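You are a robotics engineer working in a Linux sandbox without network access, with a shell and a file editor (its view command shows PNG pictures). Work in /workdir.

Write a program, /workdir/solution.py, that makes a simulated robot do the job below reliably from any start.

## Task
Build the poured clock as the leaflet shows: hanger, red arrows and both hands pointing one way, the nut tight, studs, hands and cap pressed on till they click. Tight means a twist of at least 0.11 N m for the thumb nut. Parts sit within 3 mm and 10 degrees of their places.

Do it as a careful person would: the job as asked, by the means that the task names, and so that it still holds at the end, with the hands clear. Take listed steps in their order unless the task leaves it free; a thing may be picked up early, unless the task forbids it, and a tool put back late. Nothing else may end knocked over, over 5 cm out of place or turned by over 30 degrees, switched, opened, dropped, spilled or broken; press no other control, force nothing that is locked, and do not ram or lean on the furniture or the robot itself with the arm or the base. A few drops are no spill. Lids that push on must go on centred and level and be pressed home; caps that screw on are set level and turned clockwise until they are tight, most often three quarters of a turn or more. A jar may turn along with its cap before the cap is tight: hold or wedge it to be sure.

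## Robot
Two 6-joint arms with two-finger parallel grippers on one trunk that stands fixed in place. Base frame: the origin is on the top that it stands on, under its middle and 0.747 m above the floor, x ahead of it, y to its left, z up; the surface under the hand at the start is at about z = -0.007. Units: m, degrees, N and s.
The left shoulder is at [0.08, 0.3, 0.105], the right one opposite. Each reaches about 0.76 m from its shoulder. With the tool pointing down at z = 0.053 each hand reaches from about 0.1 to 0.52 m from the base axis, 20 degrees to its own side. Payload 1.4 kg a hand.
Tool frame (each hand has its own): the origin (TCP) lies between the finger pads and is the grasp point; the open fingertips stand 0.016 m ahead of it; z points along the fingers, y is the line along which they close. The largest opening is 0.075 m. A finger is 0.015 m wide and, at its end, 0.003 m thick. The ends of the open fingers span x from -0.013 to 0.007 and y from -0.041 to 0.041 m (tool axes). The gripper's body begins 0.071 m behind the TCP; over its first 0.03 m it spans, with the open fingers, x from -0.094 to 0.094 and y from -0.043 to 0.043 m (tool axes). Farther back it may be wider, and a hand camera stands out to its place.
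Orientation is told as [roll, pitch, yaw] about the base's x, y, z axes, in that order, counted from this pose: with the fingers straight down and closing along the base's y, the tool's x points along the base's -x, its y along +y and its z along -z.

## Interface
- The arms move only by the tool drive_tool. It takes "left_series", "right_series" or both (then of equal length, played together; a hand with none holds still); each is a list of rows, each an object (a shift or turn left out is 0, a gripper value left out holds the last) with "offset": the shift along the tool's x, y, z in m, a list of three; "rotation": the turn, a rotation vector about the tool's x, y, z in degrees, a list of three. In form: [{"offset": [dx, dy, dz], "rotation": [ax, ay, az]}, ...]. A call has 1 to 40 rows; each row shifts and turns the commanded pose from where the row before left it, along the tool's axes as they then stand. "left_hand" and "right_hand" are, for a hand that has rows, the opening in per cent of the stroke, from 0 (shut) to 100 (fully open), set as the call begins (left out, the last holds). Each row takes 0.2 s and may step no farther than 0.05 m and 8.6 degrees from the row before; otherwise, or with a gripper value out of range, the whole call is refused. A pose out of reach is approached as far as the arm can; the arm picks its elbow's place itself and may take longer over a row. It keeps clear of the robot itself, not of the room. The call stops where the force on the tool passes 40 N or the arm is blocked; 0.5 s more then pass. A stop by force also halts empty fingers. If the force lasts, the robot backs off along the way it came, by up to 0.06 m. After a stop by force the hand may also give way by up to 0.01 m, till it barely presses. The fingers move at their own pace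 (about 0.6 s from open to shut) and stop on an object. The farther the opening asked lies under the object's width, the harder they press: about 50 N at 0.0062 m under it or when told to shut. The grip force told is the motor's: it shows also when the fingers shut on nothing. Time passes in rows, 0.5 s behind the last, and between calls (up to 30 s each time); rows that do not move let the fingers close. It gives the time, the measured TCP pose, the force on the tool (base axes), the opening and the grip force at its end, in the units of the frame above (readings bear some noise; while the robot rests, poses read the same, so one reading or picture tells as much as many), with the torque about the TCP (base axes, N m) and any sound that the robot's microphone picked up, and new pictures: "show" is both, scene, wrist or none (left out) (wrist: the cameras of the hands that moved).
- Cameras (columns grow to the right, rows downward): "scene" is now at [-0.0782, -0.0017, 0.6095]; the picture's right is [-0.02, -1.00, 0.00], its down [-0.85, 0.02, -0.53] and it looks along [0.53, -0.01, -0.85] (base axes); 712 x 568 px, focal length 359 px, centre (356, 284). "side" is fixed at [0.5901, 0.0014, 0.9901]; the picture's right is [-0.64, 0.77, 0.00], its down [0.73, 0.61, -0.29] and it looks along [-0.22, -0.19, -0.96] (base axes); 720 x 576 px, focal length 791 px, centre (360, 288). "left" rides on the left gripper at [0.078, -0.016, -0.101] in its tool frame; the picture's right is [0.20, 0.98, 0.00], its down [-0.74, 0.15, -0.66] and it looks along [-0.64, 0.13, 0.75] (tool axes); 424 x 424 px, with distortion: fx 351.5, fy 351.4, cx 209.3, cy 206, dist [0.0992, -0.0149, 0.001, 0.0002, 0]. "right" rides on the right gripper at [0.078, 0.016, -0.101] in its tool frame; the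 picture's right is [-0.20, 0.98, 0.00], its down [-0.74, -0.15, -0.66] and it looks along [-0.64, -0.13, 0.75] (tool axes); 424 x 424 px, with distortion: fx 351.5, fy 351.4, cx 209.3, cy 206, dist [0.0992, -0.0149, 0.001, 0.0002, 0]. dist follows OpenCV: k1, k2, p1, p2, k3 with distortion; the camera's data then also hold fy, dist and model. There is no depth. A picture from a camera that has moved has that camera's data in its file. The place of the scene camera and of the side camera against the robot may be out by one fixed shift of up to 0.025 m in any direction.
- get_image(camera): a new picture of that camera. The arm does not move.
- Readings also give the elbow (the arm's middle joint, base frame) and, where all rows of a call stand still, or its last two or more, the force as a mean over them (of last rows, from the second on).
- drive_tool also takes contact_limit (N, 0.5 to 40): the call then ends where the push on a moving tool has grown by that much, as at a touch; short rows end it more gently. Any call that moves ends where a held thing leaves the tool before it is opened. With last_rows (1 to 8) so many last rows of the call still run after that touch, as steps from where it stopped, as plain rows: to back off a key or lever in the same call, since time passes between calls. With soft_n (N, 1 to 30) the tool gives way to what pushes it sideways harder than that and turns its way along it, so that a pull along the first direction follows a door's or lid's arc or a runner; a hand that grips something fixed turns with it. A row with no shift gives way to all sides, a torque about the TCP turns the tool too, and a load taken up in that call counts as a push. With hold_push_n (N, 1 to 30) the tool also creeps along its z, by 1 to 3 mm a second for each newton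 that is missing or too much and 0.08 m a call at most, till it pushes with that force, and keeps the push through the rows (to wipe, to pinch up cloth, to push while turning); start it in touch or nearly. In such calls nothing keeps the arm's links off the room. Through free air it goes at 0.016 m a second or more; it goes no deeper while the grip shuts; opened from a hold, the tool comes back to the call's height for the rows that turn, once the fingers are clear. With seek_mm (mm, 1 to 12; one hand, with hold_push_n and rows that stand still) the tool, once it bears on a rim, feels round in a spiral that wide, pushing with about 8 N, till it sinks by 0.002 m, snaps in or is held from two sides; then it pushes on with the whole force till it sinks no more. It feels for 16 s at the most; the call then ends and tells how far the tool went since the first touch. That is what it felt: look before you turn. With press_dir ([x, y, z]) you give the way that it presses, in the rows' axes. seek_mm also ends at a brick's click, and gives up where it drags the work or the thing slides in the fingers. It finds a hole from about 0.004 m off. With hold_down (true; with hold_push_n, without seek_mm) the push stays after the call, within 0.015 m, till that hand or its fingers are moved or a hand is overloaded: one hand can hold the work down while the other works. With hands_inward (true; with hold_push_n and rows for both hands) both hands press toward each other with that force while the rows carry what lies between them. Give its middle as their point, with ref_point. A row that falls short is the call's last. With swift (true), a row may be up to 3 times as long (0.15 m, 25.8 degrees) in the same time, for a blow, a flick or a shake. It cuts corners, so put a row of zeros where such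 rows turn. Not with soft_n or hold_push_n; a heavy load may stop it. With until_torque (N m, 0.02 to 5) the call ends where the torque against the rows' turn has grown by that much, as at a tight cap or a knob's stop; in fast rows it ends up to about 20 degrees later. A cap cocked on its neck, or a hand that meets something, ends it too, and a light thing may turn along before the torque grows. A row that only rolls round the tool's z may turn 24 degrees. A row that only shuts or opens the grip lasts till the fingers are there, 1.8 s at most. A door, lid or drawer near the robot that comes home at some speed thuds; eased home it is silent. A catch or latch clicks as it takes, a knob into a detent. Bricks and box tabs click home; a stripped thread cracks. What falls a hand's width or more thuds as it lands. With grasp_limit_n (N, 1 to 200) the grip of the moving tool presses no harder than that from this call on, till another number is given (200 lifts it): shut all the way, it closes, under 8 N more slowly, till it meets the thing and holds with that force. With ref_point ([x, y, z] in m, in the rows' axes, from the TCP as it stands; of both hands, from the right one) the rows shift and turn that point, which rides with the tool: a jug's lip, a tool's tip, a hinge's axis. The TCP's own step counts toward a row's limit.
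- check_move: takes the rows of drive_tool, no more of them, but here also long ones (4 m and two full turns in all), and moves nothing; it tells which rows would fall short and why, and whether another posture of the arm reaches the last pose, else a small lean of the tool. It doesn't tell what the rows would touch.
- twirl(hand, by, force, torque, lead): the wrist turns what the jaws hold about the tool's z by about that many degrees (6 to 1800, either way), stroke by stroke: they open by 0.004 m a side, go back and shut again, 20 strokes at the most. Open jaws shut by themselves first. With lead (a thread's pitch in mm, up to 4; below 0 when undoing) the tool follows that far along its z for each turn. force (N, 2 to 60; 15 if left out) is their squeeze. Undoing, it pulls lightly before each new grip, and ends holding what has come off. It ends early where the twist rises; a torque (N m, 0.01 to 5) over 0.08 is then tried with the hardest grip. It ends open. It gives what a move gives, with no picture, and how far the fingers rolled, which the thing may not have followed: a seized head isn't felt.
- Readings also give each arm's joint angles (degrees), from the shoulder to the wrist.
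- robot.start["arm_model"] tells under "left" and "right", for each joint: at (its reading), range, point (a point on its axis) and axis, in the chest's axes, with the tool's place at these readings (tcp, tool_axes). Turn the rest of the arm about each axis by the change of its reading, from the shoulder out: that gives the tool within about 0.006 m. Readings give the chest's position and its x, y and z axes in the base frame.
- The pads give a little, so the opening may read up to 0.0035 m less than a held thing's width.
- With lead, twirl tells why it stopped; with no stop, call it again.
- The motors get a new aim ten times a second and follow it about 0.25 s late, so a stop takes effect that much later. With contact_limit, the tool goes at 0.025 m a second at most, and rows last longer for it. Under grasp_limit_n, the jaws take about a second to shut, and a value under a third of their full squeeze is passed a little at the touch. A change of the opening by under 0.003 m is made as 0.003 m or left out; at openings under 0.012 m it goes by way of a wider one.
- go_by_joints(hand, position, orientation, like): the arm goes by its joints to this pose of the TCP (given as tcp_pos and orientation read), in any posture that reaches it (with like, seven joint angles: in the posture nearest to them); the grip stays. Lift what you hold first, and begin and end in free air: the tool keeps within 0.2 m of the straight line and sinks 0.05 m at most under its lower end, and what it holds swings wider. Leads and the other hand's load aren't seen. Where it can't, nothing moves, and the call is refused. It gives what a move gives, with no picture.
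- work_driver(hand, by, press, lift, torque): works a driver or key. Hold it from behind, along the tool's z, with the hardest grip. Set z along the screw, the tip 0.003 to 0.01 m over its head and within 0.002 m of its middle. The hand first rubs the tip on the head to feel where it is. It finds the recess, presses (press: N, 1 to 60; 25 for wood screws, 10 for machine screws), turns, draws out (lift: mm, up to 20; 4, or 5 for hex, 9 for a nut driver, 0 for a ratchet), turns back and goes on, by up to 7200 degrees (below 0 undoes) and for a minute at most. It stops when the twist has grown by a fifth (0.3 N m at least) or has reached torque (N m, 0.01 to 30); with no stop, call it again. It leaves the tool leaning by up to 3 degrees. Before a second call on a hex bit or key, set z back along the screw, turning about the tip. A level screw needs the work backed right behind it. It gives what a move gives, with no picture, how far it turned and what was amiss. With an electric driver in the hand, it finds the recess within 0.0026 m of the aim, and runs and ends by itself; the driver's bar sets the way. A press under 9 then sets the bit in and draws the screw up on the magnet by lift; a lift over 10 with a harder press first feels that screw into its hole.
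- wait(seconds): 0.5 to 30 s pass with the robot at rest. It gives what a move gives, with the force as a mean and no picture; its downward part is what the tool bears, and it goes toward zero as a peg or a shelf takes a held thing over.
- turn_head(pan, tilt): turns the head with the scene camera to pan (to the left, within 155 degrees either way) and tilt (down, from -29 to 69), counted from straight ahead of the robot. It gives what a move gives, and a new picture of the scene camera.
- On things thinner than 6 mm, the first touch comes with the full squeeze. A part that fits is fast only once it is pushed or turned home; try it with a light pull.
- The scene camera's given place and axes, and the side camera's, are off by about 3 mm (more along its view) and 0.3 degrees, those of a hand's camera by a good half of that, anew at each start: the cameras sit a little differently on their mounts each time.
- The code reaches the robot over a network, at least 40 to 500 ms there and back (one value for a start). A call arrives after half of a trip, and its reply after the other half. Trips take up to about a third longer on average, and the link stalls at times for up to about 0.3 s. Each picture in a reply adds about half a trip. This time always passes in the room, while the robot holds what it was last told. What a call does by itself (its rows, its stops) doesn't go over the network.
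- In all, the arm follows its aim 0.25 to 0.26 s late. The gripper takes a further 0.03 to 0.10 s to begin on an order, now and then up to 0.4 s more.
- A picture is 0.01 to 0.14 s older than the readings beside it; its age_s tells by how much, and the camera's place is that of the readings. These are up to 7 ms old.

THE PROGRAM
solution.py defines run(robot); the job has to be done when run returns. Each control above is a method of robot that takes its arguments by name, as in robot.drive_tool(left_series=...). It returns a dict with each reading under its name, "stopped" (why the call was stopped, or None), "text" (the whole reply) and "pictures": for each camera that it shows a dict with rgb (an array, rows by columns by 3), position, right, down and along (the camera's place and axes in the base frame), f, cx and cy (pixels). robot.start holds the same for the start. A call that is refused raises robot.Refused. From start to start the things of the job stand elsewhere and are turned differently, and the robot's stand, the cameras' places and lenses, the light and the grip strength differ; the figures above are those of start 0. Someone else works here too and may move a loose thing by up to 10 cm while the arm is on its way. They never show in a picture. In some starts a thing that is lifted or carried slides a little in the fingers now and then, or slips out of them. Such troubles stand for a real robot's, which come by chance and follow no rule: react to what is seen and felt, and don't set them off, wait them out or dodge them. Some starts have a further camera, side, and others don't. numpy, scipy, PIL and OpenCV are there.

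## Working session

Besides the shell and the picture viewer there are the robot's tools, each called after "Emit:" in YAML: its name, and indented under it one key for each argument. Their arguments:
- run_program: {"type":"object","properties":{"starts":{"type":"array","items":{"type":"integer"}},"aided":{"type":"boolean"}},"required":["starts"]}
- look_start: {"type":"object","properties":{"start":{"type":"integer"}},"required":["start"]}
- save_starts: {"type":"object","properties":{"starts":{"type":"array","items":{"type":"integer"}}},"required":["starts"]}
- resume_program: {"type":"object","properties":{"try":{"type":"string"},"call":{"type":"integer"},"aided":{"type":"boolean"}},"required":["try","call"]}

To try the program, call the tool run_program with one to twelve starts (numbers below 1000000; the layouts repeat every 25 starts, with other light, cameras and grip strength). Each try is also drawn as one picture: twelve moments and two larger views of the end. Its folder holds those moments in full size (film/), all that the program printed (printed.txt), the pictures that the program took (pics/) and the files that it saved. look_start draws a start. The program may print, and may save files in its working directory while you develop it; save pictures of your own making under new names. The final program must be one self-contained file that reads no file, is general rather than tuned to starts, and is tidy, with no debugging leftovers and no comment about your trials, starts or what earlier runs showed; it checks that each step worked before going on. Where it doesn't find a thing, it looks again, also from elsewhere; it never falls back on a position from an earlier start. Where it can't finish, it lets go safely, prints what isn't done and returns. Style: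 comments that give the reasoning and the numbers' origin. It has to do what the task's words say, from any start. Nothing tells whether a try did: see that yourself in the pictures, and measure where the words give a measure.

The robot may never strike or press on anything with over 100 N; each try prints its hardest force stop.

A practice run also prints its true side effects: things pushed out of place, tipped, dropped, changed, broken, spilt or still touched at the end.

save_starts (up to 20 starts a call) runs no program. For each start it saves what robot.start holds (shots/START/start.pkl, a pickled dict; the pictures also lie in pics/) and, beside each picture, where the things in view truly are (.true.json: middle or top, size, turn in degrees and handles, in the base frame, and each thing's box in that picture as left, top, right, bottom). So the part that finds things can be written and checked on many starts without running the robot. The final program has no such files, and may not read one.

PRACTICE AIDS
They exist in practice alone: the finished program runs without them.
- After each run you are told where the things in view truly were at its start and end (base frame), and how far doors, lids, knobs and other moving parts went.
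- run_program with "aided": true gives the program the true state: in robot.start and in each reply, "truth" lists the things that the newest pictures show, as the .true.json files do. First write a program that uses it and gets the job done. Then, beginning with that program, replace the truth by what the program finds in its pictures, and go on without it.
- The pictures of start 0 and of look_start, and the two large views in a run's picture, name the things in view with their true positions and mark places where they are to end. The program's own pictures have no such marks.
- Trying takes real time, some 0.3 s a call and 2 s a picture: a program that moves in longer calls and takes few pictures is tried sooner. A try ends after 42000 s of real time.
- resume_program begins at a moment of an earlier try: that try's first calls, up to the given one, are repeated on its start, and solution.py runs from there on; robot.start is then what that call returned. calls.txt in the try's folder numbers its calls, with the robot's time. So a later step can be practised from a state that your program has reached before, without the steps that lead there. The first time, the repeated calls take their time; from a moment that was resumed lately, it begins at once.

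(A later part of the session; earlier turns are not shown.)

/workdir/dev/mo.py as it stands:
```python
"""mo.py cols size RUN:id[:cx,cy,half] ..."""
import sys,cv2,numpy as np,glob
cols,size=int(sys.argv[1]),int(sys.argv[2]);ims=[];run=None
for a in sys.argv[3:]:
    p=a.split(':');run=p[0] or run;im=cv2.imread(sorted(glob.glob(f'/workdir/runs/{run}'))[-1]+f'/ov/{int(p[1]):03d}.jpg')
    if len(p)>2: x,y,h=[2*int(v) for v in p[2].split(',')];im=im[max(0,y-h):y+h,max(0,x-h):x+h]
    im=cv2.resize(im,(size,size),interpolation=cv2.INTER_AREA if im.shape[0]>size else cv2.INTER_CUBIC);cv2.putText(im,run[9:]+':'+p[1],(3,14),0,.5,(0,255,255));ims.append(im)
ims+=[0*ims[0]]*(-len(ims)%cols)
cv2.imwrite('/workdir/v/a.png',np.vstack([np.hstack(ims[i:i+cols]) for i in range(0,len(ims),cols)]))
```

```bash
cd /workdir/runs; grep -B14 "  c521 " 107_start270/log.txt | grep "^plan\|TRUE" | cut -c1-190; sed -n 1040,1110p 107_start270/log.txt | grep -v "off ~" | sed 's/dial([^)]*)//g; s/stud!*([^)]*)//g; s/hold!*([^)]*)//g; s/boar!*([^)]*)//g; s/  */ /g' | cut -c1-150 | head -44; sed -n 1445,1476p 107_start270/log.txt | grep -v "^   p" | cut -c1-120; cd ../dev; ./E mo.py 4 380 107_start270:182 :185:212,170,70 :272:212,170,70 :278:212,170,70
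```

```text
   TRUE stud [167.  -3.  -3.] z [-12.   5.] yaw -135.0 tilt 92 | est [160.   -3.   -0.1] yaw 140.6 tilt 90.0
   TRUE stud [167.  -3.  -3.] z [-12.   5.] yaw -135.0 tilt 92 | est [160.   -3.1  -0. ] yaw 140.2 tilt 90.0
plan stud left lean 51 way 18 tip 1 cost 12.2 pick 1.0 1 stations
 c770 l 5r at [263.4 163.4 37.8] lag [ 0.5 -0.1 2.8] F [ 0. -1. 0.] op 11.2 
 p273: cap(22 0.95 1.0 m0.5)
 in hand [ 1.26 -0.62 0.42 0.02 0.03 0.23]
 TRUE cap [273. 161. 22.] z [16. 28.] yaw 63.0 tilt 0 | est [263. 163.8 25.5] yaw -0.2 tilt 0.5
== held cap call 771 real 1648s cpu 111s
 c772 l 20r at [428.1 51.6 100.4] lag [0. 0.6 0.4] F [-1. 1. -0.] op 11.2 
 p274: minu(136 0.93 0.8 m1.1) thum(50 0.96 0.7 m0.9) hour(54 0.91 0.5 m1.3) cap(22 0.95 1.0 m0.5) 
 c774 l 3r at [425.2 52.6 86.9] lag [0.4 0.9 0.7] F [1. 0. 1.] op 11.2 
 p275: minu(113 0.85 0.9 m0.3) hour(50 0.92 0.5 m0.7) thum(51 0.96 0.7 m0.6) cap(23 0.96 1.0 m0.5) 
 miss [ 0.88 -0.27 -0.4 ]
 c776 l 5r at [425.1 52.9 81.5] lag [ 0. 0.1 -5.7] F [ 4. -3. 2.] op 11.2 
 p276: minu(101 0.95 0.8 m0.8) hour(53 0.92 0.5 m0.3) thum(53 0.94 0.7 m0.6) cap(23 0.70 1.0 m0.4)
 off [-1.15 0.1 5.39]
 c778 l 12r at [425.8 52.6 80.9] lag [ -5.8 5.7 -12.7] F [ 3. -0. 5.] op 11.2 
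 p277: minu(100 0.92 0.9 m2.2) hour(53 0.96 0.5 m0.6) thum(53 0.96 0.7 m0.4) cap(22 0.86 1.0 m0.5)
 off [ 0.44 -0. 5.64]
 c780 l 12r at [425.8 53.2 81.3] lag [ -0.1 5. -10.8] F [ 0. -1. 4.] op 11.2 
 p278: minu(103 0.90 0.9 m1.4) thum(53 0.94 0.7 m0.4) hour(54 0.93 0.5 m0.2) cap(23 0.74 1.0 m0.4)
 off [-0.68 0.12 5.66]
 c782 l 7r at [424.5 50.2 81.8] lag [ 0. 0.7 -5.6] F [ 1. -1. 3.] op 11.2 
 p279: minu(96 0.92 0.9 m0.5) thum(53 0.96 0.7 m0.6) hour(53 1.00 0.5 m0.5) cap(23 0.87 1.0 m0.3) 
 off [-1.1 -1.43 5.8 ]
 c784 l 12r at [424.9 51.3 81.2] lag [ -5.1 4.5 -12.5] F [ 1. -1. 4.] op 11.2 
 p280: minu(98 0.98 0.8 m0.9) hour(52 0.96 0.5 m0.5) thum(52 0.96 0.7 m0.4) cap(23 0.87 1.0 m0.3)
 off [-0.53 -1.04 5.82]
 c786 l 12r at [425. 51.5 81.5] lag [ -1.1 6.5 -12.6] F [ 2. -1. 5.] op 11.2 
 p281: minu(94 0.95 0.9 m0.9) hour(55 0.93 0.5 m0.4) thum(54 0.94 0.7 m0.2) cap(23 0.91 1.0 m0.2)
 off [-2.09 -2.5 5.85]
 c788 l 7r at [424.6 51.6 82.5] lag [ 1.6 2. -5.8] F [1. 0. 3.] op 11.2 
 p282: minu(97 0.91 0.9 m1.2) hour(55 0.89 0.5 m0.4) thum(52 0.94 0.7 m0.3) cap(23 0.83 1.0 m0.3)
 off [-2.05 -1.42 6.07]
 c790 l 12r at [424.3 51.6 81. ] lag [ -5. 4.8 -12.2] F [-2. 1. 3.] op 11.2 
 p283: minu(102 0.95 0.8 m1.2) hour(55 0.89 0.5 m0.3) thum(53 0.92 0.7 m0.3) cap(23 0.91 1.0 m0.3)
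 off [-0.73 -0.69 6.21]
 c792 l 7r at [425.4 51.9 81.4] lag [ 0.6 0.5 -4.9] F [-5. 3. 0.] op 11.2 
 p284: minu(103 0.92 0.9 m1.0) thum(52 0.96 0.7 m0.2) hour(52 0.94 0.5 m0.2) cap(23 0.87 1.0 m0.3)
 off [-0.44 -0.43 6.22]
 c794 l 12r at [425.1 52.9 81.5] lag [ -2.6 2.6 -11.4] F [ 3. -0. 5.] op 11.2 
 p285: minu(109 0.92 0.9 m1.2) hour(55 0.95 0.5 m0.5) thum(53 0.94 0.7 m0.1) cap(22 0.91 1.0 m0.3)
 off [-0.86 0.39 6.31]
 c796 l 12r at [425.5 53. 81.7] lag [ -3.6 7.5 -13.3] F [ 2. -0. 3.] op 11.2 
 p286: minu(97 0.91 0.9 m0.9) thum(53 0.92 0.7 m0.1) hour(55 0.93 0.5 m0.2) cap(22 0.95 1.0 m0.2)
 off [-1.29 -2.35 6.26]
 c798 l 7r at [426. 52.1 81.8] lag [ 1. 1.3 -5. ] F [-0. 0. 2.] op 11.2 
  c1010 l 5r at [302.3 331.5  38.2] lag [0.5 0.5 2.8] F [-0. -1. -2.] op 11.2   
   in hand [ 1.34  0.43  0.43 -0.06 -0.02  0.09]
   TRUE cap [315. 327.  22.] z [16. 28.] yaw 107.0 tilt 0 | est [301.8 331.   25.9] yaw -0.1 tilt 0.5
== held cap call 1011 real 2468s cpu 149s
  c1012 l 14r at [427.   52.2 103.3] lag [-0.7 -2.2 -2.3] F [-2.  1. -2.] op 11.2   
  c1014 l 3r at [424.   53.4  84.9] lag [ 0.5 -1.1  1.6] F [ 6. -2. -0.] op 11.2   
   miss [ 0.96 -1.2   2.11]
  c1016 l 5r at [424.9  53.   80.1] lag [ -0.6  -0.3 -10. ] F [ 3. -1.  5.] op 11.2   
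   off [-0.11  0.45  4.58]
  c1018 l 12r at [424.6  53.6  80.5] lag [ -2.7   2.6 -11.2] F [0. 1. 3.] op 11.2   
   off ~
   off [-0.58  0.97  4.93]
  c1020 l 12r at [424.9  54.2  76.6] lag [-3.5  7.  -9.2] F [-4.  2. -0.] op 11.2   
   off ~
   off [-0.22 -0.78  1.1 ]
  c1022 l 5r at [425.1  52.3  76.9] lag [-1.4  3.  -7.9] F [-5.  2. -0.] op 11.2   
  c1023 l 5r at [424.9  53.4  75.5] lag [ -6.3  11.  -26.6] F [-4.  2.  6.] op 11.2   
  c1024 l 5r at [423.6  53.2  73.7] lag [-10.6  20.9 -44.4] F [-1.  1. 12.] op 11.2   
  c1025 l 5r at [423.5  54.1  72.4] lag [-17.2  29.6 -61.2] F [-1.  0. 17.] op 11.2   
  c1026 l 5r at [423.6  54.   70. ] lag [-23.2  37.9 -73.4] F [-2.  0. 21.] op 11.2   {'heard': 'snap'}
  c1027 l 8r at [425.3  52.6  76.1] lag [-0.1  2.  -1.2] F [-2.  1.  0.] op 11.2   
  c1028 l 3r at [423.3  54.1  74.9] lag [-0.2  1.1 -3.4] F [0. 0. 1.] op 25.2 {'left_hand': 33.333333333333336}  
  c1029 l 7r at [421.3  54.1 110.8] lag [ 0.7 -1.1 -0.3] F [-1.  1. -1.] op 25.2   
   TRUE cap [432.  47.  61.] z [55. 67.] yaw 172.0 tilt 0 | est [424.2  51.9  64.2] yaw 65.4 tilt 0.1
```

View /workdir/v/a.png

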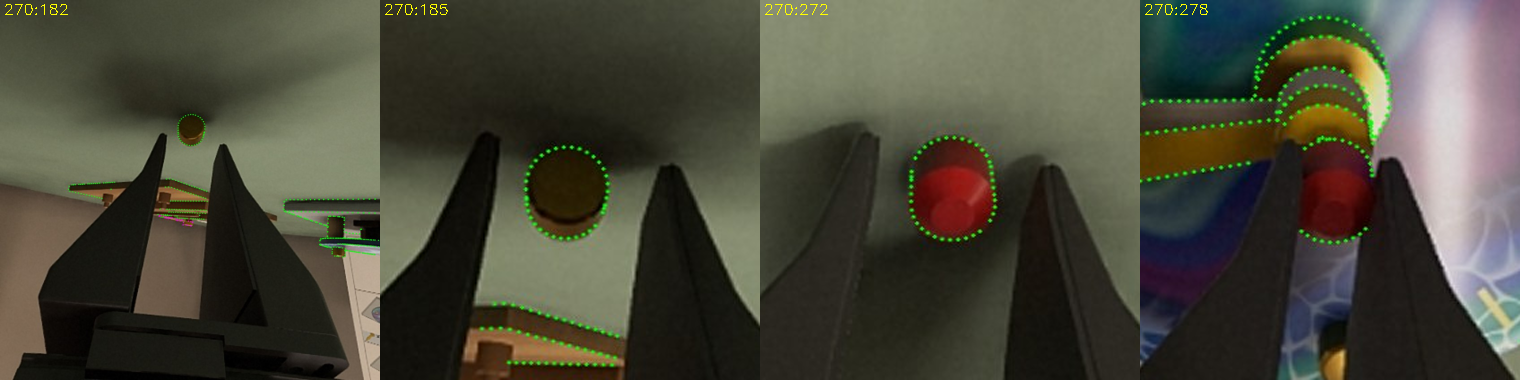

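```bash
cd /workdir; grep -n "note_fall" -A32 src/k_job.py | head -120; ls runs | tail -20; find /workdir -type f | wc -l
```

```text
69:    def note_fall(self, arm):
70-        """A part that has left the fingers is first looked for right below them."""
71-        part, arm.held, movement = arm.held, None, self.kit["movement"]
72-        print(f"the {part.name} has left the fingers")
73-        pose, (parent, z) = upright(part.pose), self.support(part.pose[:3, 3], part)
74-        if part.name not in ("movement", "stud") and norm((pose - movement.pose)[:2, 3]) < 4:
75-            parent, z = movement, movement.pose[Z, 3] + SEATS[part.name][0] + 2.5   # on the shaft
76-        pose[Z, 3] = z
77-        part.put(parent, inv(parent.pose) @ pose, doubt(6, 0.3 + 2 * (parent is movement), 0.5, 10))
78-
79-    def withdraw(self):
80-        """Gets the hands out of whatever they were doing."""
81-        for arm in self.arms:
82-            if arm.held and not self.holds(arm, arm.held):
83:                self.note_fall(arm)
84-            if not self.is_parked(arm):
85-                with contextlib.suppress(Stopped):
86-                    if not arm.held:
87-                        arm.set_opening(arm.opening + 12)
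88-                        at_dial = norm(self.kit["dial"].middle - arm.pose[:3, 3]) < 100
89-                        if at_dial and abs(arm.pose[Z, Y]) > 0.7:
90-                            self.back_out(arm)
91-                    self.rise(arm, 35)
92-                    arm.resync()
93-                eased = np.clip(arm.aim, *(arm.ranges + np.c_[[10, -10]] * DEG))
94-                if abs(eased - arm.aim).max() > 4 * DEG:    # at its end a joint holds the arm fast
95-                    arm.drive([eased] * 3)
96-                    arm.resync()
97-
98-    def mount(self, part):
99-        troubles = 0
100-        for _ in range(14):
101-            try:
102-                if self.unsure:
103-                    self.withdraw()
104-                    self.locate(self.kit["holder"])
105-                    if not isinstance(part.parent, Arm) and part not in self.done:
106-                        self.locate(part)
107-                    self.unsure = False
108-                if part in self.done:
109-                    return
110-                if part.name in PRESSED or not self.is_home(part):
111-                    self.carry(part, regrasp=troubles % 3 == 2)
112-                    continue
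113-                if part.name == "dial":
114-                    self.align_dial(CREEP, 3 * DEG)
115-                elif part.name == "thumb nut":
106_start256
106_start257
106_start258
106_start260
106_start261
106_start262
106_start263
106_start264
107_start259
107_start265
107_start266
107_start268
107_start269
107_start270
107_start271
107_start272
107_start273
107_start274
107_start275
107_start276
5355
```

```bash
cd /workdir; cat src/k_job.py
```

```text
# ------------------------------------------------------------------ the job

class Job(Handler):
    def is_home(self, part):
        """Whether the part is down in its seat, which centres it, and is turned right within
        about half of what the task allows."""
        seat = self.seats(part)[0]
        error = inv(seat.local) @ part.within(seat.parent)
        if part.parent is not seat.parent or norm(error[:2, 3]) > 4:
            return False
        if part.name == "thumb nut":    # if its thread has caught, the clock would rise with it
            return True
        return (abs(error[Z, 3]) < 2 and tilt_of(error) < 6 * DEG
                and (part.name in ROUND + ("dial",) or abs(yaw_of(error)) < 4 * DEG))

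    def points_wrong(self, part):
        return part.name not in ROUND and abs(yaw_of(part.within(self.kit["holder"]))) > 10 * DEG

    def pick_up(self, part, seats):
        """Takes the part. Gives the stations of its way, or None if it has to be taken anew."""
        if abs(part.pose[Z, Z]) < 0.5:
            self.tell_ends(part)
        stations, cost, arm, grip = self.plan(part, seats)
        awkward = cost == np.inf or part.name != "dial" and abs(grip[Z, Y]) > ASKEW
        may_pull = part.parent is self.kit["board"] and not self.pulled
        if awkward and may_pull and (pull := self.plan_pull(part)):
            self.pull_board(*pull)
            return self.pick_up(part, seats)
        far = all(norm(part.middle[:2] - each.axis) > FAR - 100 * awkward for each in self.arms)
        if part.name in KNOBS and (far or cost == np.inf) and (scoop := self.plan_scoop(part)):
            (arm, grip), awkward = scoop, True
        elif cost == np.inf:
            raise Trouble(f"no hand can take the {part.name}")
        self.failed.append((arm, part.pose @ grip))
        (self.take_dial if part.name == "dial" else self.take)(part, arm, grip)
        self.failed.clear()
        log_truth(part), checkpoint(self, "held " + part.name)  #dev
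        return None if awkward else stations

    def carry(self, part, regrasp):
        """Brings the part to its seat, or one station nearer to it. With regrasp, a part that
        is in a hand already is set down first."""
        seats = self.seats(part)
        if isinstance(part.parent, Arm):
            stations = None if regrasp else seats
        else:
            stations = self.pick_up(part, seats)
        arm = part.parent
        station, local = self.choose_place(
            arm, stations or self.plan(part, seats, detour=True)[0][len(seats):])
        if not station:
            station, local = self.choose_place(arm, self.plan(part, seats, detour=True)[0])
        self.put(arm, station, local)
        if station.is_seat and part.name in PRESSED and part not in self.done:
            self.press_again(part, station)
        log_truth(part), checkpoint(self, "put " + part.name)  #dev

    def press_again(self, part, seat):
        """The grip in which the part came was too slanted or too deep to press it home."""
        _, cost, arm, grip = self.plan(part, [seat])
        if cost < np.inf:
            self.grasp(part, arm, raised(grip, 0.7))
            arm.clicked = False
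            self.press(arm)
        if part not in self.done:
            raise Trouble(f"the {part.name} did not click")
        self.let_go(arm, seat)

    def note_fall(self, arm):
        """A part that has left the fingers is first looked for right below them."""
        part, arm.held, movement = arm.held, None, self.kit["movement"]
        print(f"the {part.name} has left the fingers")
        pose, (parent, z) = upright(part.pose), self.support(part.pose[:3, 3], part)
        if part.name not in ("movement", "stud") and norm((pose - movement.pose)[:2, 3]) < 4:
            parent, z = movement, movement.pose[Z, 3] + SEATS[part.name][0] + 2.5   # on the shaft
        pose[Z, 3] = z
        part.put(parent, inv(parent.pose) @ pose, doubt(6, 0.3 + 2 * (parent is movement), 0.5, 10))

    def withdraw(self):
        """Gets the hands out of whatever they were doing."""
        for arm in self.arms:
            if arm.held and not self.holds(arm, arm.held):
                self.note_fall(arm)
            if not self.is_parked(arm):
                with contextlib.suppress(Stopped):
                    if not arm.held:
                        arm.set_opening(arm.opening + 12)
                        at_dial = norm(self.kit["dial"].middle - arm.pose[:3, 3]) < 100
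                        if at_dial and abs(arm.pose[Z, Y]) > 0.7:
                            self.back_out(arm)
                    self.rise(arm, 35)
                    arm.resync()
                eased = np.clip(arm.aim, *(arm.ranges + np.c_[[10, -10]] * DEG))
                if abs(eased - arm.aim).max() > 4 * DEG:    # at its end a joint holds the arm fast
                    arm.drive([eased] * 3)
                    arm.resync()

    def mount(self, part):
        troubles = 0
        for _ in range(14):
            try:
                if self.unsure:
                    self.withdraw()
                    self.locate(self.kit["holder"])
                    if not isinstance(part.parent, Arm) and part not in self.done:
                        self.locate(part)
                    self.unsure = False
                if part in self.done:
                    return
                if part.name in PRESSED or not self.is_home(part):
                    self.carry(part, regrasp=troubles % 3 == 2)
                    continue
                if part.name == "dial":
                    self.align_dial(CREEP, 3 * DEG)
                elif part.name == "thumb nut":
                    self.tighten()
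                self.done.append(part)
            except FAULTS as trouble:
                print(trouble)
                if not isinstance(trouble, Trouble): log(traceback.format_exc())  #dev
                log("TROUBLE", trouble)  #dev
                self.unsure, troubles = True, troubles + 1
                checkpoint(self, "trouble")  #dev
                if troubles > 6:
                    break
                if troubles > DEV.patience: break  #dev
        raise Trouble(f"the {part.name} could not be put in its place")

    def clear_hands(self):
        """Sets down what a hand still holds, and takes both hands out of the way."""
        with contextlib.suppress(*FAULTS):
            self.withdraw()
        for arm in self.arms:
            with contextlib.suppress(*FAULTS):
                if part := arm.held:
                    self.put(arm, *self.choose_place(arm, self.rests(part, self.seats(part)[0])))
            with contextlib.suppress(*FAULTS):
                if arm.held:
                    self.withdraw()
                    self.lay_aside(arm)
            with contextlib.suppress(*FAULTS):
                self.park(arm)

    def build(self):
        parts = [thing for name in SEATS for thing in self.things if thing.name == name]
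        try:
            if self.kit["holder"].parent: self.survey = int  #dev
            for _ in range(3):
                try:
                    self.survey()
                    break
                except FAULTS as trouble:
                    print(trouble)
                    log("TROUBLE", traceback.format_exc())  #dev
                    self.withdraw()
            else:
                raise Trouble("the kit was not found")
            checkpoint(self, "surveyed")  #dev
            for part in parts:
                if part.name == DEV.until: break  #dev
                self.unsure |= not part.parent
                self.mount(part)
        except FAULTS as trouble:
            if not isinstance(trouble, Trouble): log(traceback.format_exc())  #dev
            print(f"Stopping: {trouble}.")
        self.clear_hands()
        left = [part.name for part in parts if part not in self.done or self.points_wrong(part)]
        print("Not done: " + ", ".join(left) if left else "The clock is built.")


def run(robot):
    Job(robot).build()
```

```bash
cd /workdir; cat src/j_handling.py
```

```text
# ------------------------------------------------------------------ taking and setting down

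GRASP_TOLERANCE = (1.5, 1.5, 1.2)       # about the scatter with which the soft joints come to rest
SHALLOW = 2.5                           # so much too high, the pads keep about 1 mm of a hub
PUSHES = (2, 8, 14, 20, 25, 29, 32)     # N; push fits take 5 to about 25
MOST_WRIST_TORQUE = 4500                # N mm; it winds the soft wrist up by 26 degrees
# The heights over their seats at which the small parts can catch.
LEDGES = {name: [top - SEATS[name][0] for _, top in SHAFT] for name in ON_BOARD} | {"stud": [4.4]}
TIGHT = 0.16                            # N m; the task asks for 0.11


class Handler(Planner):
    def above(self, arm, tool, height):
        """The tool raised. At the end of the arm's reach it also comes nearer, close to the
        robot it goes ahead, and failing that it rises less."""
        inward = (arm.axis - tool[:2, 3]) / norm(arm.axis - tool[:2, 3])
        drifts = [*np.outer([0, 0.15, 0.3, 0.6], inward), (0.4, 0), (0.9, 0), -0.9 * inward]
        for share, drift in itertools.product((1, 0.7, 0.4), drifts):
            pose = shift(*np.multiply([*drift, share], height)) @ tool
            if arm.can_reach(pose) and self.walls.crowding(arm, pose[None], 0) < BLOCKED:
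                return pose
        return raised(tool, 10)

    def rise(self, arm, straight, more=22):
        clear = self.above(arm, arm.pose, straight + 4)
        arm.follow([*between(arm.pose, clear, 6), *between(clear, self.above(arm, clear, more), 9)],
                   False)

    def expect(self, arm, *things):
        """Looks, and makes sure of these things or of something that lies on them."""
        seen = self.look(arm)
        for thing in things:
            if any(other is thing or other.rests_on(thing) for other in seen):
                continue
            # On wood a knob's outline may be too faint to fit, and glare blurs any small part's.
            faint = thing.name in KNOBS and thing.parent in seen and self.last.cover(thing) > 30
            if not (faint or thing.name not in BIG and self.last.washed_out(thing)):
                raise Trouble(f"the {thing.name} is not seen where it should be")

    def close_in(self, arm, goal, tolerance):
        """Moves and looks until the tool is within the tolerance of goal(). The joints stick
        and slip, so each try is a new draw; the tolerance widens a little with each."""
        for attempt in range(7):
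            arm.move(goal())
            self.look(arm)
            miss = goal()[:3, 3] - arm.pose[:3, 3]
            log("   miss", miss)  #dev
            if (abs(miss) < np.multiply(tolerance, 1 + 0.12 * attempt)).all():
                return
            if arm.leant:
                break
        if norm(miss) > 4:
            raise Trouble(f"the {arm.name} hand does not get to where it is sent")

    @staticmethod
    def holds(arm, part):
        """The pads give, so the opening reads up to 3.5 mm under the width."""
        return -4.2 < arm.opening - HOLDS[part.name][0] < 2.5

    def shut(self, arm, part, force=200):
        arm.set_opening(0, grasp_limit_n=15 if part.name == "rubber washer" else force)
        if arm.opening > HOLDS[part.name][0]:
            arm.set_opening(0)
        if not self.holds(arm, part):
            raise Trouble(f"the fingers did not close on the {part.name}")

    def reach_round(self, part, arm, grip):
        top, gap = self.station_of(part).top, gap_for(part.name)
        self.travel(arm, self.above(arm, part.pose @ grip, max(30, top + 12)), gap + 8)
        self.expect(arm, part.parent if top > 7 else part)      # on the shaft, it stays put
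        arm.move(raised(part.pose @ grip, 10), opening=gap)
        self.look(arm)
        self.close_in(arm, lambda: part.pose @ grip, GRASP_TOLERANCE)

    def grasp(self, part, arm, grip):
        self.reach_round(part, arm, grip)
        arm.by_corners = tilt_of(part.pose) > 0.7
        if rolled := abs((part.pose @ grip)[Z, Y]) > ASKEW:
            # Any higher, the upper finger would miss; by a knob the lower one rides on the table.
            if part.name in KNOBS:
                arm.push(part.middle, [(0, 0, -1.2)] * 3)
            else:
                arm.follow([raised(part.pose @ grip, -3.5)], False)
        self.shut(arm, part, 15 if rolled or abs(grip[Z, Y]) > ASKEW else 200)
        # A stretched arm creeps while the fingers shut. Has the part come up with them?
        if not rolled and (arm.pose - part.pose @ grip)[Z, 3] > SHALLOW:
            self.look(arm)
            if (arm.pose - part.pose @ grip)[Z, 3] > SHALLOW:
                raise Trouble(f"the fingers have only the very top of the {part.name}")
        if part.root is not part:
            part.root.loosen(doubt(0.3, 0, 0, 0.2))
        # The closing pads push the part to their middle and turn its faces along theirs,
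        # unless it jams askew, which keeps them farther apart.
        local = part.within(arm)
        across, middle = local[Y, :3], np.array([*grip[:2, 3] * (part.name == "hanger"),
                                                 max(0, HOLDS[part.name][1])])
        face = np.round(across) if part.name in ("movement", "hanger") else across * [1, 1, 0]
        if arm.opening > HOLDS[part.name][0] - 0.4:
            face = across
        part.hand_over(arm, shift(*middle - across * (local @ [*middle, 1])[Y])
                       @ twist([0, 0, 0, *np.cross(face / norm(face), across)]) @ shift(*-middle))
        part.loosen(doubt(0.4, 0.25, 1, 1))
        if part.name.endswith("hand"):
            part.loosen(doubt(yaw=1 + 0.6 * off_flats(grip) / DEG))
        arm.held = part

    def take(self, part, arm, grip):
        top = self.station_of(part).top
        self.grasp(part, arm, grip)
        self.rise(arm, top)
        self.look(arm)
        log("   in hand", untwist(grip @ part.within(arm)) * [1, 1, 1, 57, 57, 57])  #dev

    def pull_board(self, arm, grip, way):
        """Slides the board along the table, slowly, as the clock hands lie loose on it."""
        board = self.kit["board"]
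        self.reach_round(board, arm, grip)
        self.shut(arm, board, 7)
        self.pulled, start = True, arm.pose
        arm.move(shift(*way) @ start, 2.5, free=False, opening=0, grasp_limit_n=25)
        board.hand_over(self.table, shift(*(inv(board.pose) @ (arm.pose - start))[:2, 3]))
        board.loosen(doubt(3, 0, 0, 3))
        arm.follow([arm.pose], False)           # else the arm would spring on as it lets go
        arm.set_opening(gap_for(board.name))
        self.rise(arm, 15)
        self.locate(board)

    @staticmethod
    def rocking(dial):
        """The dial's rim is taken with the hand pitched, and the closing fingers rock it up
        over the puck's far edge, 113 mm away. Gives the shift with which the hand follows."""
        normal = dial[:3, Z]
        sine = norm(normal[:2])
        return 113 * np.r_[normal[:2] / sine * (1 - normal[Z]), sine] - RIM_DROP * normal

    def take_dial(self, dial, arm, grip):
        self.travel(arm, dial.pose @ grip @ shift(z=-RIM_WAY), gap_for("dial"))
        self.expect(arm, dial)
        self.close_in(arm, lambda: dial.pose @ grip @ shift(z=10 - RIM_WAY), 2)
        self.close_in(arm, lambda: dial.pose @ grip, 1.8)
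        normal = grip[:3, Y] * np.sign(grip[Z, Y])
        ahead = turn(Z, np.arctan2(normal[Y], normal[X]))
        rocked = ahead @ rim_tip(np.arccos(normal[Z])) @ inv(ahead)
        dial.put(arm, inv(grip) @ rocked, doubt(3, 0.7, 1, 2.5))
        arm.held = dial
        half = shift(*self.rocking(dial.pose) / 2)
        start = arm.pose
        arm.move(half @ start, 10, opening=14)
        arm.move(half @ half @ start, 10, opening=0, grasp_limit_n=200)     # before it slides off
        self.shut(arm, dial)
        self.kit["puck"].loosen(doubt(2))
        self.rise(arm, 0)
        self.look(arm)

    def lower(self, arm, station, place):
        """Feeds the held part down to place(). The holes have tenths of a millimetre to spare,
        less than the arm can aim; so a part that catches is eased in, or lifted and set again."""
        part, bias = arm.held, np.zeros(3)

        def tool(height):
            return shift(*bias) @ raised(place(), height) @ inv(part.within(arm))

        def offset():
            self.look(arm)
            log("   off", (part.pose - place())[:3, 3])  #dev
            return (part.pose - place())[:3, 3]

        self.close_in(arm, lambda: tool(station.top + 5), (1.2, 1.2, 2.5))
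        off, caught = (part.pose - place())[:3, 3], False
        for _ in range(16):
            target = max(station.aim, off[Z] - (6 if caught else 9))
            heights = np.arange(target, max(off[Z], target + 1) + 4 * caught, 2.5)[::-1]
            if caught:
                heights = [off[Z] + 5] * 2 + [*heights]
            arm.follow([tool(height) for height in heights], False)
            off = offset()
            bias = np.clip(bias - 0.3 * off * [1, 1, 0], -2.5, 2.5)
            caught, ledge = off[Z] > target + 3, off[Z]
            # If it looks centred, the error lies along the line of sight.
            sight, aside = (part.pose - arm.camera.pose)[:3, 3], norm(off[:2])
            ways = [sight, -sight] if aside < 0.8 else [-off, off] if aside < 2 else [-off]
            for way in ways:
                if caught and off[Z] > station.end and not arm.clicked:
                    self.ease_in(arm, np.arctan2(way[Y], way[X]))
                    log("   off ~")  #dev
                    off = offset()
                    caught = off[Z] > ledge - 1.5
            # A stud has but one edge to get past.
            sunk = part.name == "stud" and ledge > max(target + 5, off[Z] + 2.3)
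            if off[Z] <= station.end and target < station.aim + 2 or sunk or arm.clicked:
                if norm(off[:2]) > (4 if part.name in KNOBS + ("movement",) else 8):
                    raise Trouble(f"the {part.name} went down beside its place")
                return
            # A picture tells little of a small part's distance; the edge that it rests on does.
            miss = min(np.subtract(LEDGES.get(part.name, [99]), off[Z]), key=abs)
            if caught and station.is_seat and abs(miss) < 2.8:
                farther = shift(*miss * sight[Z] * sight / (sight @ sight))
                part.hand_over(arm, inv(part.pose) @ farther @ part.pose)
                log("   off ledge", round(miss, 1))  #dev
        raise Trouble(f"the {part.name} does not go into its place")

    def set_down(self, arm, local):
        """Lowers the held part until the table holds the arm back; a picture of the bare top
        does not tell its height."""
        part = arm.held

        def tool(height):
            return raised(self.table.pose @ local, height) @ inv(part.within(arm))

        self.close_in(arm, lambda: tool(8), 3)
        for height in range(1, -16, -3):
            arm.follow([tool(height)], False)
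            if arm.pose[Z, 3] > tool(height)[Z, 3] + 4:
                pose, slopes = part.seen_from(self.table)
                log("   touch", round(pose[Z, 3] - local[Z, 3], 1))  #dev
                self.belief.update(pose[Z:3, :3] @ slopes[:3], (local - pose)[Z:3, 3])
                return arm.follow([raised(arm.pose, -1.5)], False)
        raise Trouble(f"the {part.name} does not meet the table")

    def lay_aside(self, arm):
        """Lays the held part on a clear spot, just as it hangs from the fingers. These point
        down, or for the dial nearly ahead."""
        part, spot = arm.held, self.free_spots(arm.held)[2 + (arm.side < 0)]
        tool = DOWN
        if part.name == "dial":
            tool = leaning(0, 65 * DEG) @ turn(Z, np.pi / 2 * np.sign(part.within(arm)[Y, Z]))
        lowest = apply(tool, np.r_[arm.load, finger_points(arm.opening) + [0, 0, 2]])[:, Z].min()
        middle = apply(tool, arm.load).mean(0)
        tool = self.table.pose @ shift(*spot - middle[:2], -lowest) @ tool
        self.travel(arm, raised(tool, 30))
        self.set_down(arm, inv(self.table.pose) @ tool @ part.within(arm))
        arm.held = None
        part.hand_over(self.table)
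        arm.set_opening(gap_for(part.name))
        self.rise(arm, 30)

    @staticmethod
    def ease_in(arm, heading):
        """Slides a part over the edge it has caught on, tipped so that one side dips in and
        stops it at the right place, and levels it there. A peg dips its front, a ring its back."""
        part = arm.held
        if part.name == "movement":             # corner first
            corner = yaw_of(part.pose) + np.pi / 4
            heading = corner + np.pi / 2 * round((heading - corner) / (np.pi / 2))
        ahead, across = turn(Z, heading)[:3, :2].T
        tip = (4 if part.name in ("movement", "stud") else -4) * DEG
        force, tipped, twisted = np.array([[0, 0.7, 1.4, 1.8, 1.8, 1.4, 1.2, 1.2, 1.2, 1.2, 0.5, 0],
                                           [0.6, 1, 1, 1, 1, 0.5, 0, 0, 0, 0, 0, 0],
                                           [0, 0, 0, 0, 0, 2, 2, 0.7, -0.7, -2, 0, 0]])[..., None]
        turns = tipped * tip * across + twisted * [0, 0, DEG]
        arm.push(part.pose[:3, 3], force * ahead - [0, 0, 4], turns)

    def press(self, arm):
        """Pushes the held part down with a slight wobble, ever harder, until it clicks."""
        wobble = 1.2 * DEG * np.array([[1, 0, 0], [0, 1, 0], [-1, 0, 0], [0, -1, 0], [0, 0, 0]])
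        point, start, force = arm.held.pose[:3, 3], arm.joints, 2
        # The studs' holes lie outside the holder's posts, so the clock would tip. A push toward
        # the middle sets the movement against the far bracket, where friction then locks it.
        inward = 3.5 / 60 * (self.kit["dial"].pose[:3, 3] - point) * [1, 1, 0]
        lever = norm((link_poses(arm.side, start)[3][:3, 3] - point)[:2])
        with contextlib.suppress(Stopped):
            # From about 20 N on, a knob may spring out from between the fingertips' corners.
            for harder in PUSHES[:2 if arm.by_corners else None]:
                if not arm.clicked and harder * lever < MOST_WRIST_TORQUE:
                    forces = inward - np.outer(np.linspace(force, harder, 5), [0, 0, 1])
                    arm.push(point, forces, wobble, start)
                    force = harder
        log("   press", force, arm.clicked, round(lever))  #dev
        # About a newton stays on, so that the unwinding joints can't lift the clock by the part.
        arm.drive(np.linspace(arm.aim, start + 0.06 * (arm.aim - start), 9)[1:])
        if arm.clicked:
            self.done.append(arm.held)

    def put(self, arm, station, local):
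        part = arm.held
        if not station:
            self.lay_aside(arm)
            raise Trouble(f"the {part.name} suits no place as it was held")
        if part.name == "dial" and not station.is_seat:
            local = shift(*self.rocking(local)) @ local

        def place():
            return station.parent.pose @ local

        over = raised(place(), station.top + 6) @ inv(part.within(arm))
        self.travel(arm, self.above(arm, over, 14))
        self.expect(arm, *[] if station.parent is self.table else [station.parent.root])
        arm.clicked = False
        if station.parent is self.table and part.name != "dial":
            self.set_down(arm, local)
        else:
            self.lower(arm, station, place)
        if station.is_seat and part.name in PRESSED:
            self.press(arm)
        elif station.is_seat and part.name == "dial":
            arm.follow([arm.pose], False)       # a push left on at the rim would tip the clock
        self.let_go(arm, station)

    def let_go(self, arm, station):
        part, arm.held = arm.held, None
        part.hand_over(station.parent)
        if part.name != "dial":
            arm.set_opening(gap_for(part.name) + 2)
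            self.rise(arm, station.top, 28)
        else:
            if station.is_seat:
                arm.set_opening(29)     # the lower finger just clears the holder's posts
            else:
                # The soft wrist gives way first, so the dial is level before it can slide off.
                arm.move(shift(*-self.rocking(part.pose)) @ arm.pose, 8, free=False)
                arm.set_opening(13)
                arm.set_opening(gap_for("dial"))
            self.back_out(arm)
            self.rise(arm, 0, 50)
        self.settle(part, station, arm)

    def back_out(self, arm):
        """Draws the lower finger from under the dial; if it rose, it would lever the clock up.
        It goes straight back, or aslant if the robot's body is in the way."""
        outward = (arm.pose - self.kit["dial"].pose)[:, 3]
        ways = [-arm.pose[:, Z], *turn(Z, np.array([25, -25, 50, -50]) * DEG) @ outward]
        goals = [shift(*RIM_WAY * way[:2] / norm(way[:2]), -1) @ arm.pose for way in ways]
        arm.move(next(filter(arm.can_reach, goals), goals[0]), 6, free=False)

    def settle(self, part, station, arm):
        """Finds where a part that was let go of has come to rest: in place, or caught over it."""
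        spin = turn(Z, yaw_of(inv(station.local) @ part.local @ inv(station.lying)))
        yaw = 0 if part.name in ROUND and station.is_seat else 3
        caught = station.parent, part.local, doubt(1, 2, 3, yaw)
        part.put(station.parent, station.local @ spin @ station.lying,
                 doubt(0.35 if station.top else 2, 0.3, 0.3, yaw, station.lying))
        part.root.loosen(doubt(0.3, 0, 0, 0.2, part.root.local))
        if part.rests_on(movement := self.kit["movement"]):
            movement.loosen(doubt(0.5))             # it has 0.8 mm of play in the holder
        if station.is_seat and part.name.endswith("washer"):
            self.look(arm)              # it was seen going down round the shaft, and can't leave it
        elif part.name in KNOBS and not station.is_seat:
            self.locate(part)
        elif not self.confirm(part, arm):
            if not (self.last and self.try_poses(self.last, part, [caught])[0] > 0):
                raise Trouble(f"the {part.name} is not seen where it was set down")

    def strokes(self, point, opening, without):
        """The arm that can turn farthest about the vertical through a point, and its tool's
        poses about that point, counter-clockwise and 8 degrees apart."""
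        best = 0, None, None
        for arm in self.arms:
            relief = self.relief(arm, without)
            for lean in (0, 10, -10, 20, 30, 40):
                tools = turn(Z, np.arange(0, 720, 8) * DEG) @ pinch(1.5, lean * DEG)
                cost = self.awkwardness(arm, relief, shift(*point) @ tools, opening, 8)
                ends = np.flatnonzero(np.isinf(cost))
                for first, last in zip(ends + 1, ends[1:]):
                    merit = (1 / (1 + 0.1 * cost[first:last])).sum()
                    if last - first > 3 and merit > best[0]:
                        best = merit, arm, tools[first:last]
        if not best[0]:
            raise Trouble("no hand can turn there")
        return best[1:]

    def align_dial(self, aim, leeway):
        """Turns the loose dial on the shaft with the open fingertips, until the angle from the
        movement's arrow to its own is within the leeway of the aim. Gives that angle."""
        dial, movement = self.kit["dial"], self.kit["movement"]
        for attempt in range(4):
            angle = yaw_of(dial.within(movement))
            log("   spin", round(angle / DEG, 1)), log_truth(dial, self.kit["hanger"])  #dev
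            if abs(miss := aim - angle) < leeway:
                break
            arm, tools = self.strokes(raised(dial.pose, 5)[:3, 3], 72, [dial])
            span = 8 * DEG * (len(tools) - 2)
            # The fingers slip a little, so each try goes farther.
            swing = np.clip(miss + np.sign(miss) * (1 + 2 * attempt) * DEG, -span, span)
            first = turn(Z, -swing / 2) @ tools[len(tools) // 2]

            def tool(height=5):
                return shift(*raised(dial.pose, 5 + height)[:3, 3]) @ first

            self.travel(arm, self.above(arm, tool(0), 45), 72)
            self.expect(arm, dial)
            self.close_in(arm, tool, (1.5, 1.5, 2.5))
            arm.move(tool(-3), 3)
            top, force = raised(dial.pose, 5)[:3, 3], [0, 0, -7]
            arm.push(top, np.outer([0.5, 1, 1], force))         # now both fingers bear
            angles = np.r_[np.linspace(0, swing, 3 + int(abs(swing) / (6 * DEG))), [swing] * 3]
            shares = [1] * (len(angles) - 2) + [0.5, 0]
            arm.push(top, np.outer(shares, force), np.outer(angles, [0, 0, 1]))
            dial.hand_over(dial.parent, turn(Z, 0.7 * swing))
            dial.loosen(doubt(yaw=5))
            self.rise(arm, 30)
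            if not self.confirm(dial):
                raise Trouble("the dial's arrow is not seen")
        if abs(angle := yaw_of(dial.within(movement))) > 7 * DEG:
            raise Trouble("the dial does not follow the fingers")
        return angle

    def tighten(self):
        """Screws the nut down in strokes about the true vertical, until two strokes in a row
        end on its torque. It has 6 mm to go with a pitch of 1 mm."""
        nut, movement, dial = (self.kit[name] for name in ("thumb nut", "movement", "dial"))
        gap = gap_for(nut.name)
        arm, tools = self.strokes(raised(movement.pose, NUT_DOWN + 3.5)[:3, 3], gap, [nut])
        turned, stops, back, limit = 0, 0, None, 2.5 * DEG

        def grips(height):
            return shift(*raised(nut.pose, 3.5 + height)[:3, 3]) @ tools

        while turned < 12 * 360:
            if back is None:
                self.travel(arm, self.above(arm, grips(0)[-1], 35), gap)
            else:
                arm.follow([*between(arm.pose, grips(6)[back]), *grips(6)[back:]], False)
            self.expect(arm, movement.root)
            drift, height = yaw_of(dial.within(movement)), nut.within(movement)[Z, 3] - NUT_DOWN
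            log("   stroke", turned, stops, f"height {height:.1f} drift {drift / DEG:.1f}"), log_truth(nut, dial, self.kit["hanger"])  #dev
            if stops >= 2 and height < 1.5:
                return self.rise(arm, 30)
            # The loose dial creeps, and the hanger with it, by about a degree for each millimetre
            # that the nut goes down. Both are set right while they can still be turned.
            if abs(drift) > limit + height * DEG and not stops and height > 0.5:
                self.rise(arm, 30)
                limit = max(limit, abs(self.align_dial(0, 2 * DEG)) + DEG)
                turned, back = turned + 200, None
                continue
            self.close_in(arm, lambda: grips(0)[-1], (1.5, 1.5, 1.5))
            self.shut(arm, nut, 7)      # slowly: a jerk would turn the movement under the dial
            arm.drive([arm.aim], 0, grasp_limit_n=200)
            # A light push starts the thread; near the end short rows keep the stop gentle.
            way = grips(-4 if height > 4.5 else -2.5)[::-1]
            if height < 1.5:
                way = np.concatenate([between(*ends, turn_step=4.5 * DEG)
                                      for ends in zip(way, way[1:])])
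            try:
                arm.follow(way, False, until_torque=TIGHT)
                stops = 0
            except Stopped as stop:
                stops += "torque" in str(stop)
            arm.set_opening(gap)
            back = norm(tools[:, :3, :3] - arm.pose[:3, :3], axis=(1, 2)).argmin()
            angle = 8 * (len(tools) - 1 - back)
            turned += max(angle, 100)
            nut.hand_over(movement, shift(z=-np.clip(height, 0, angle / 360)))
            nut.loosen(doubt(0.05, 0.3))
            dial.loosen(doubt(0.1, 0, 0, 1))
            movement.loosen(doubt(0.3))
        raise Trouble("the thumb nut does not get tight")
```

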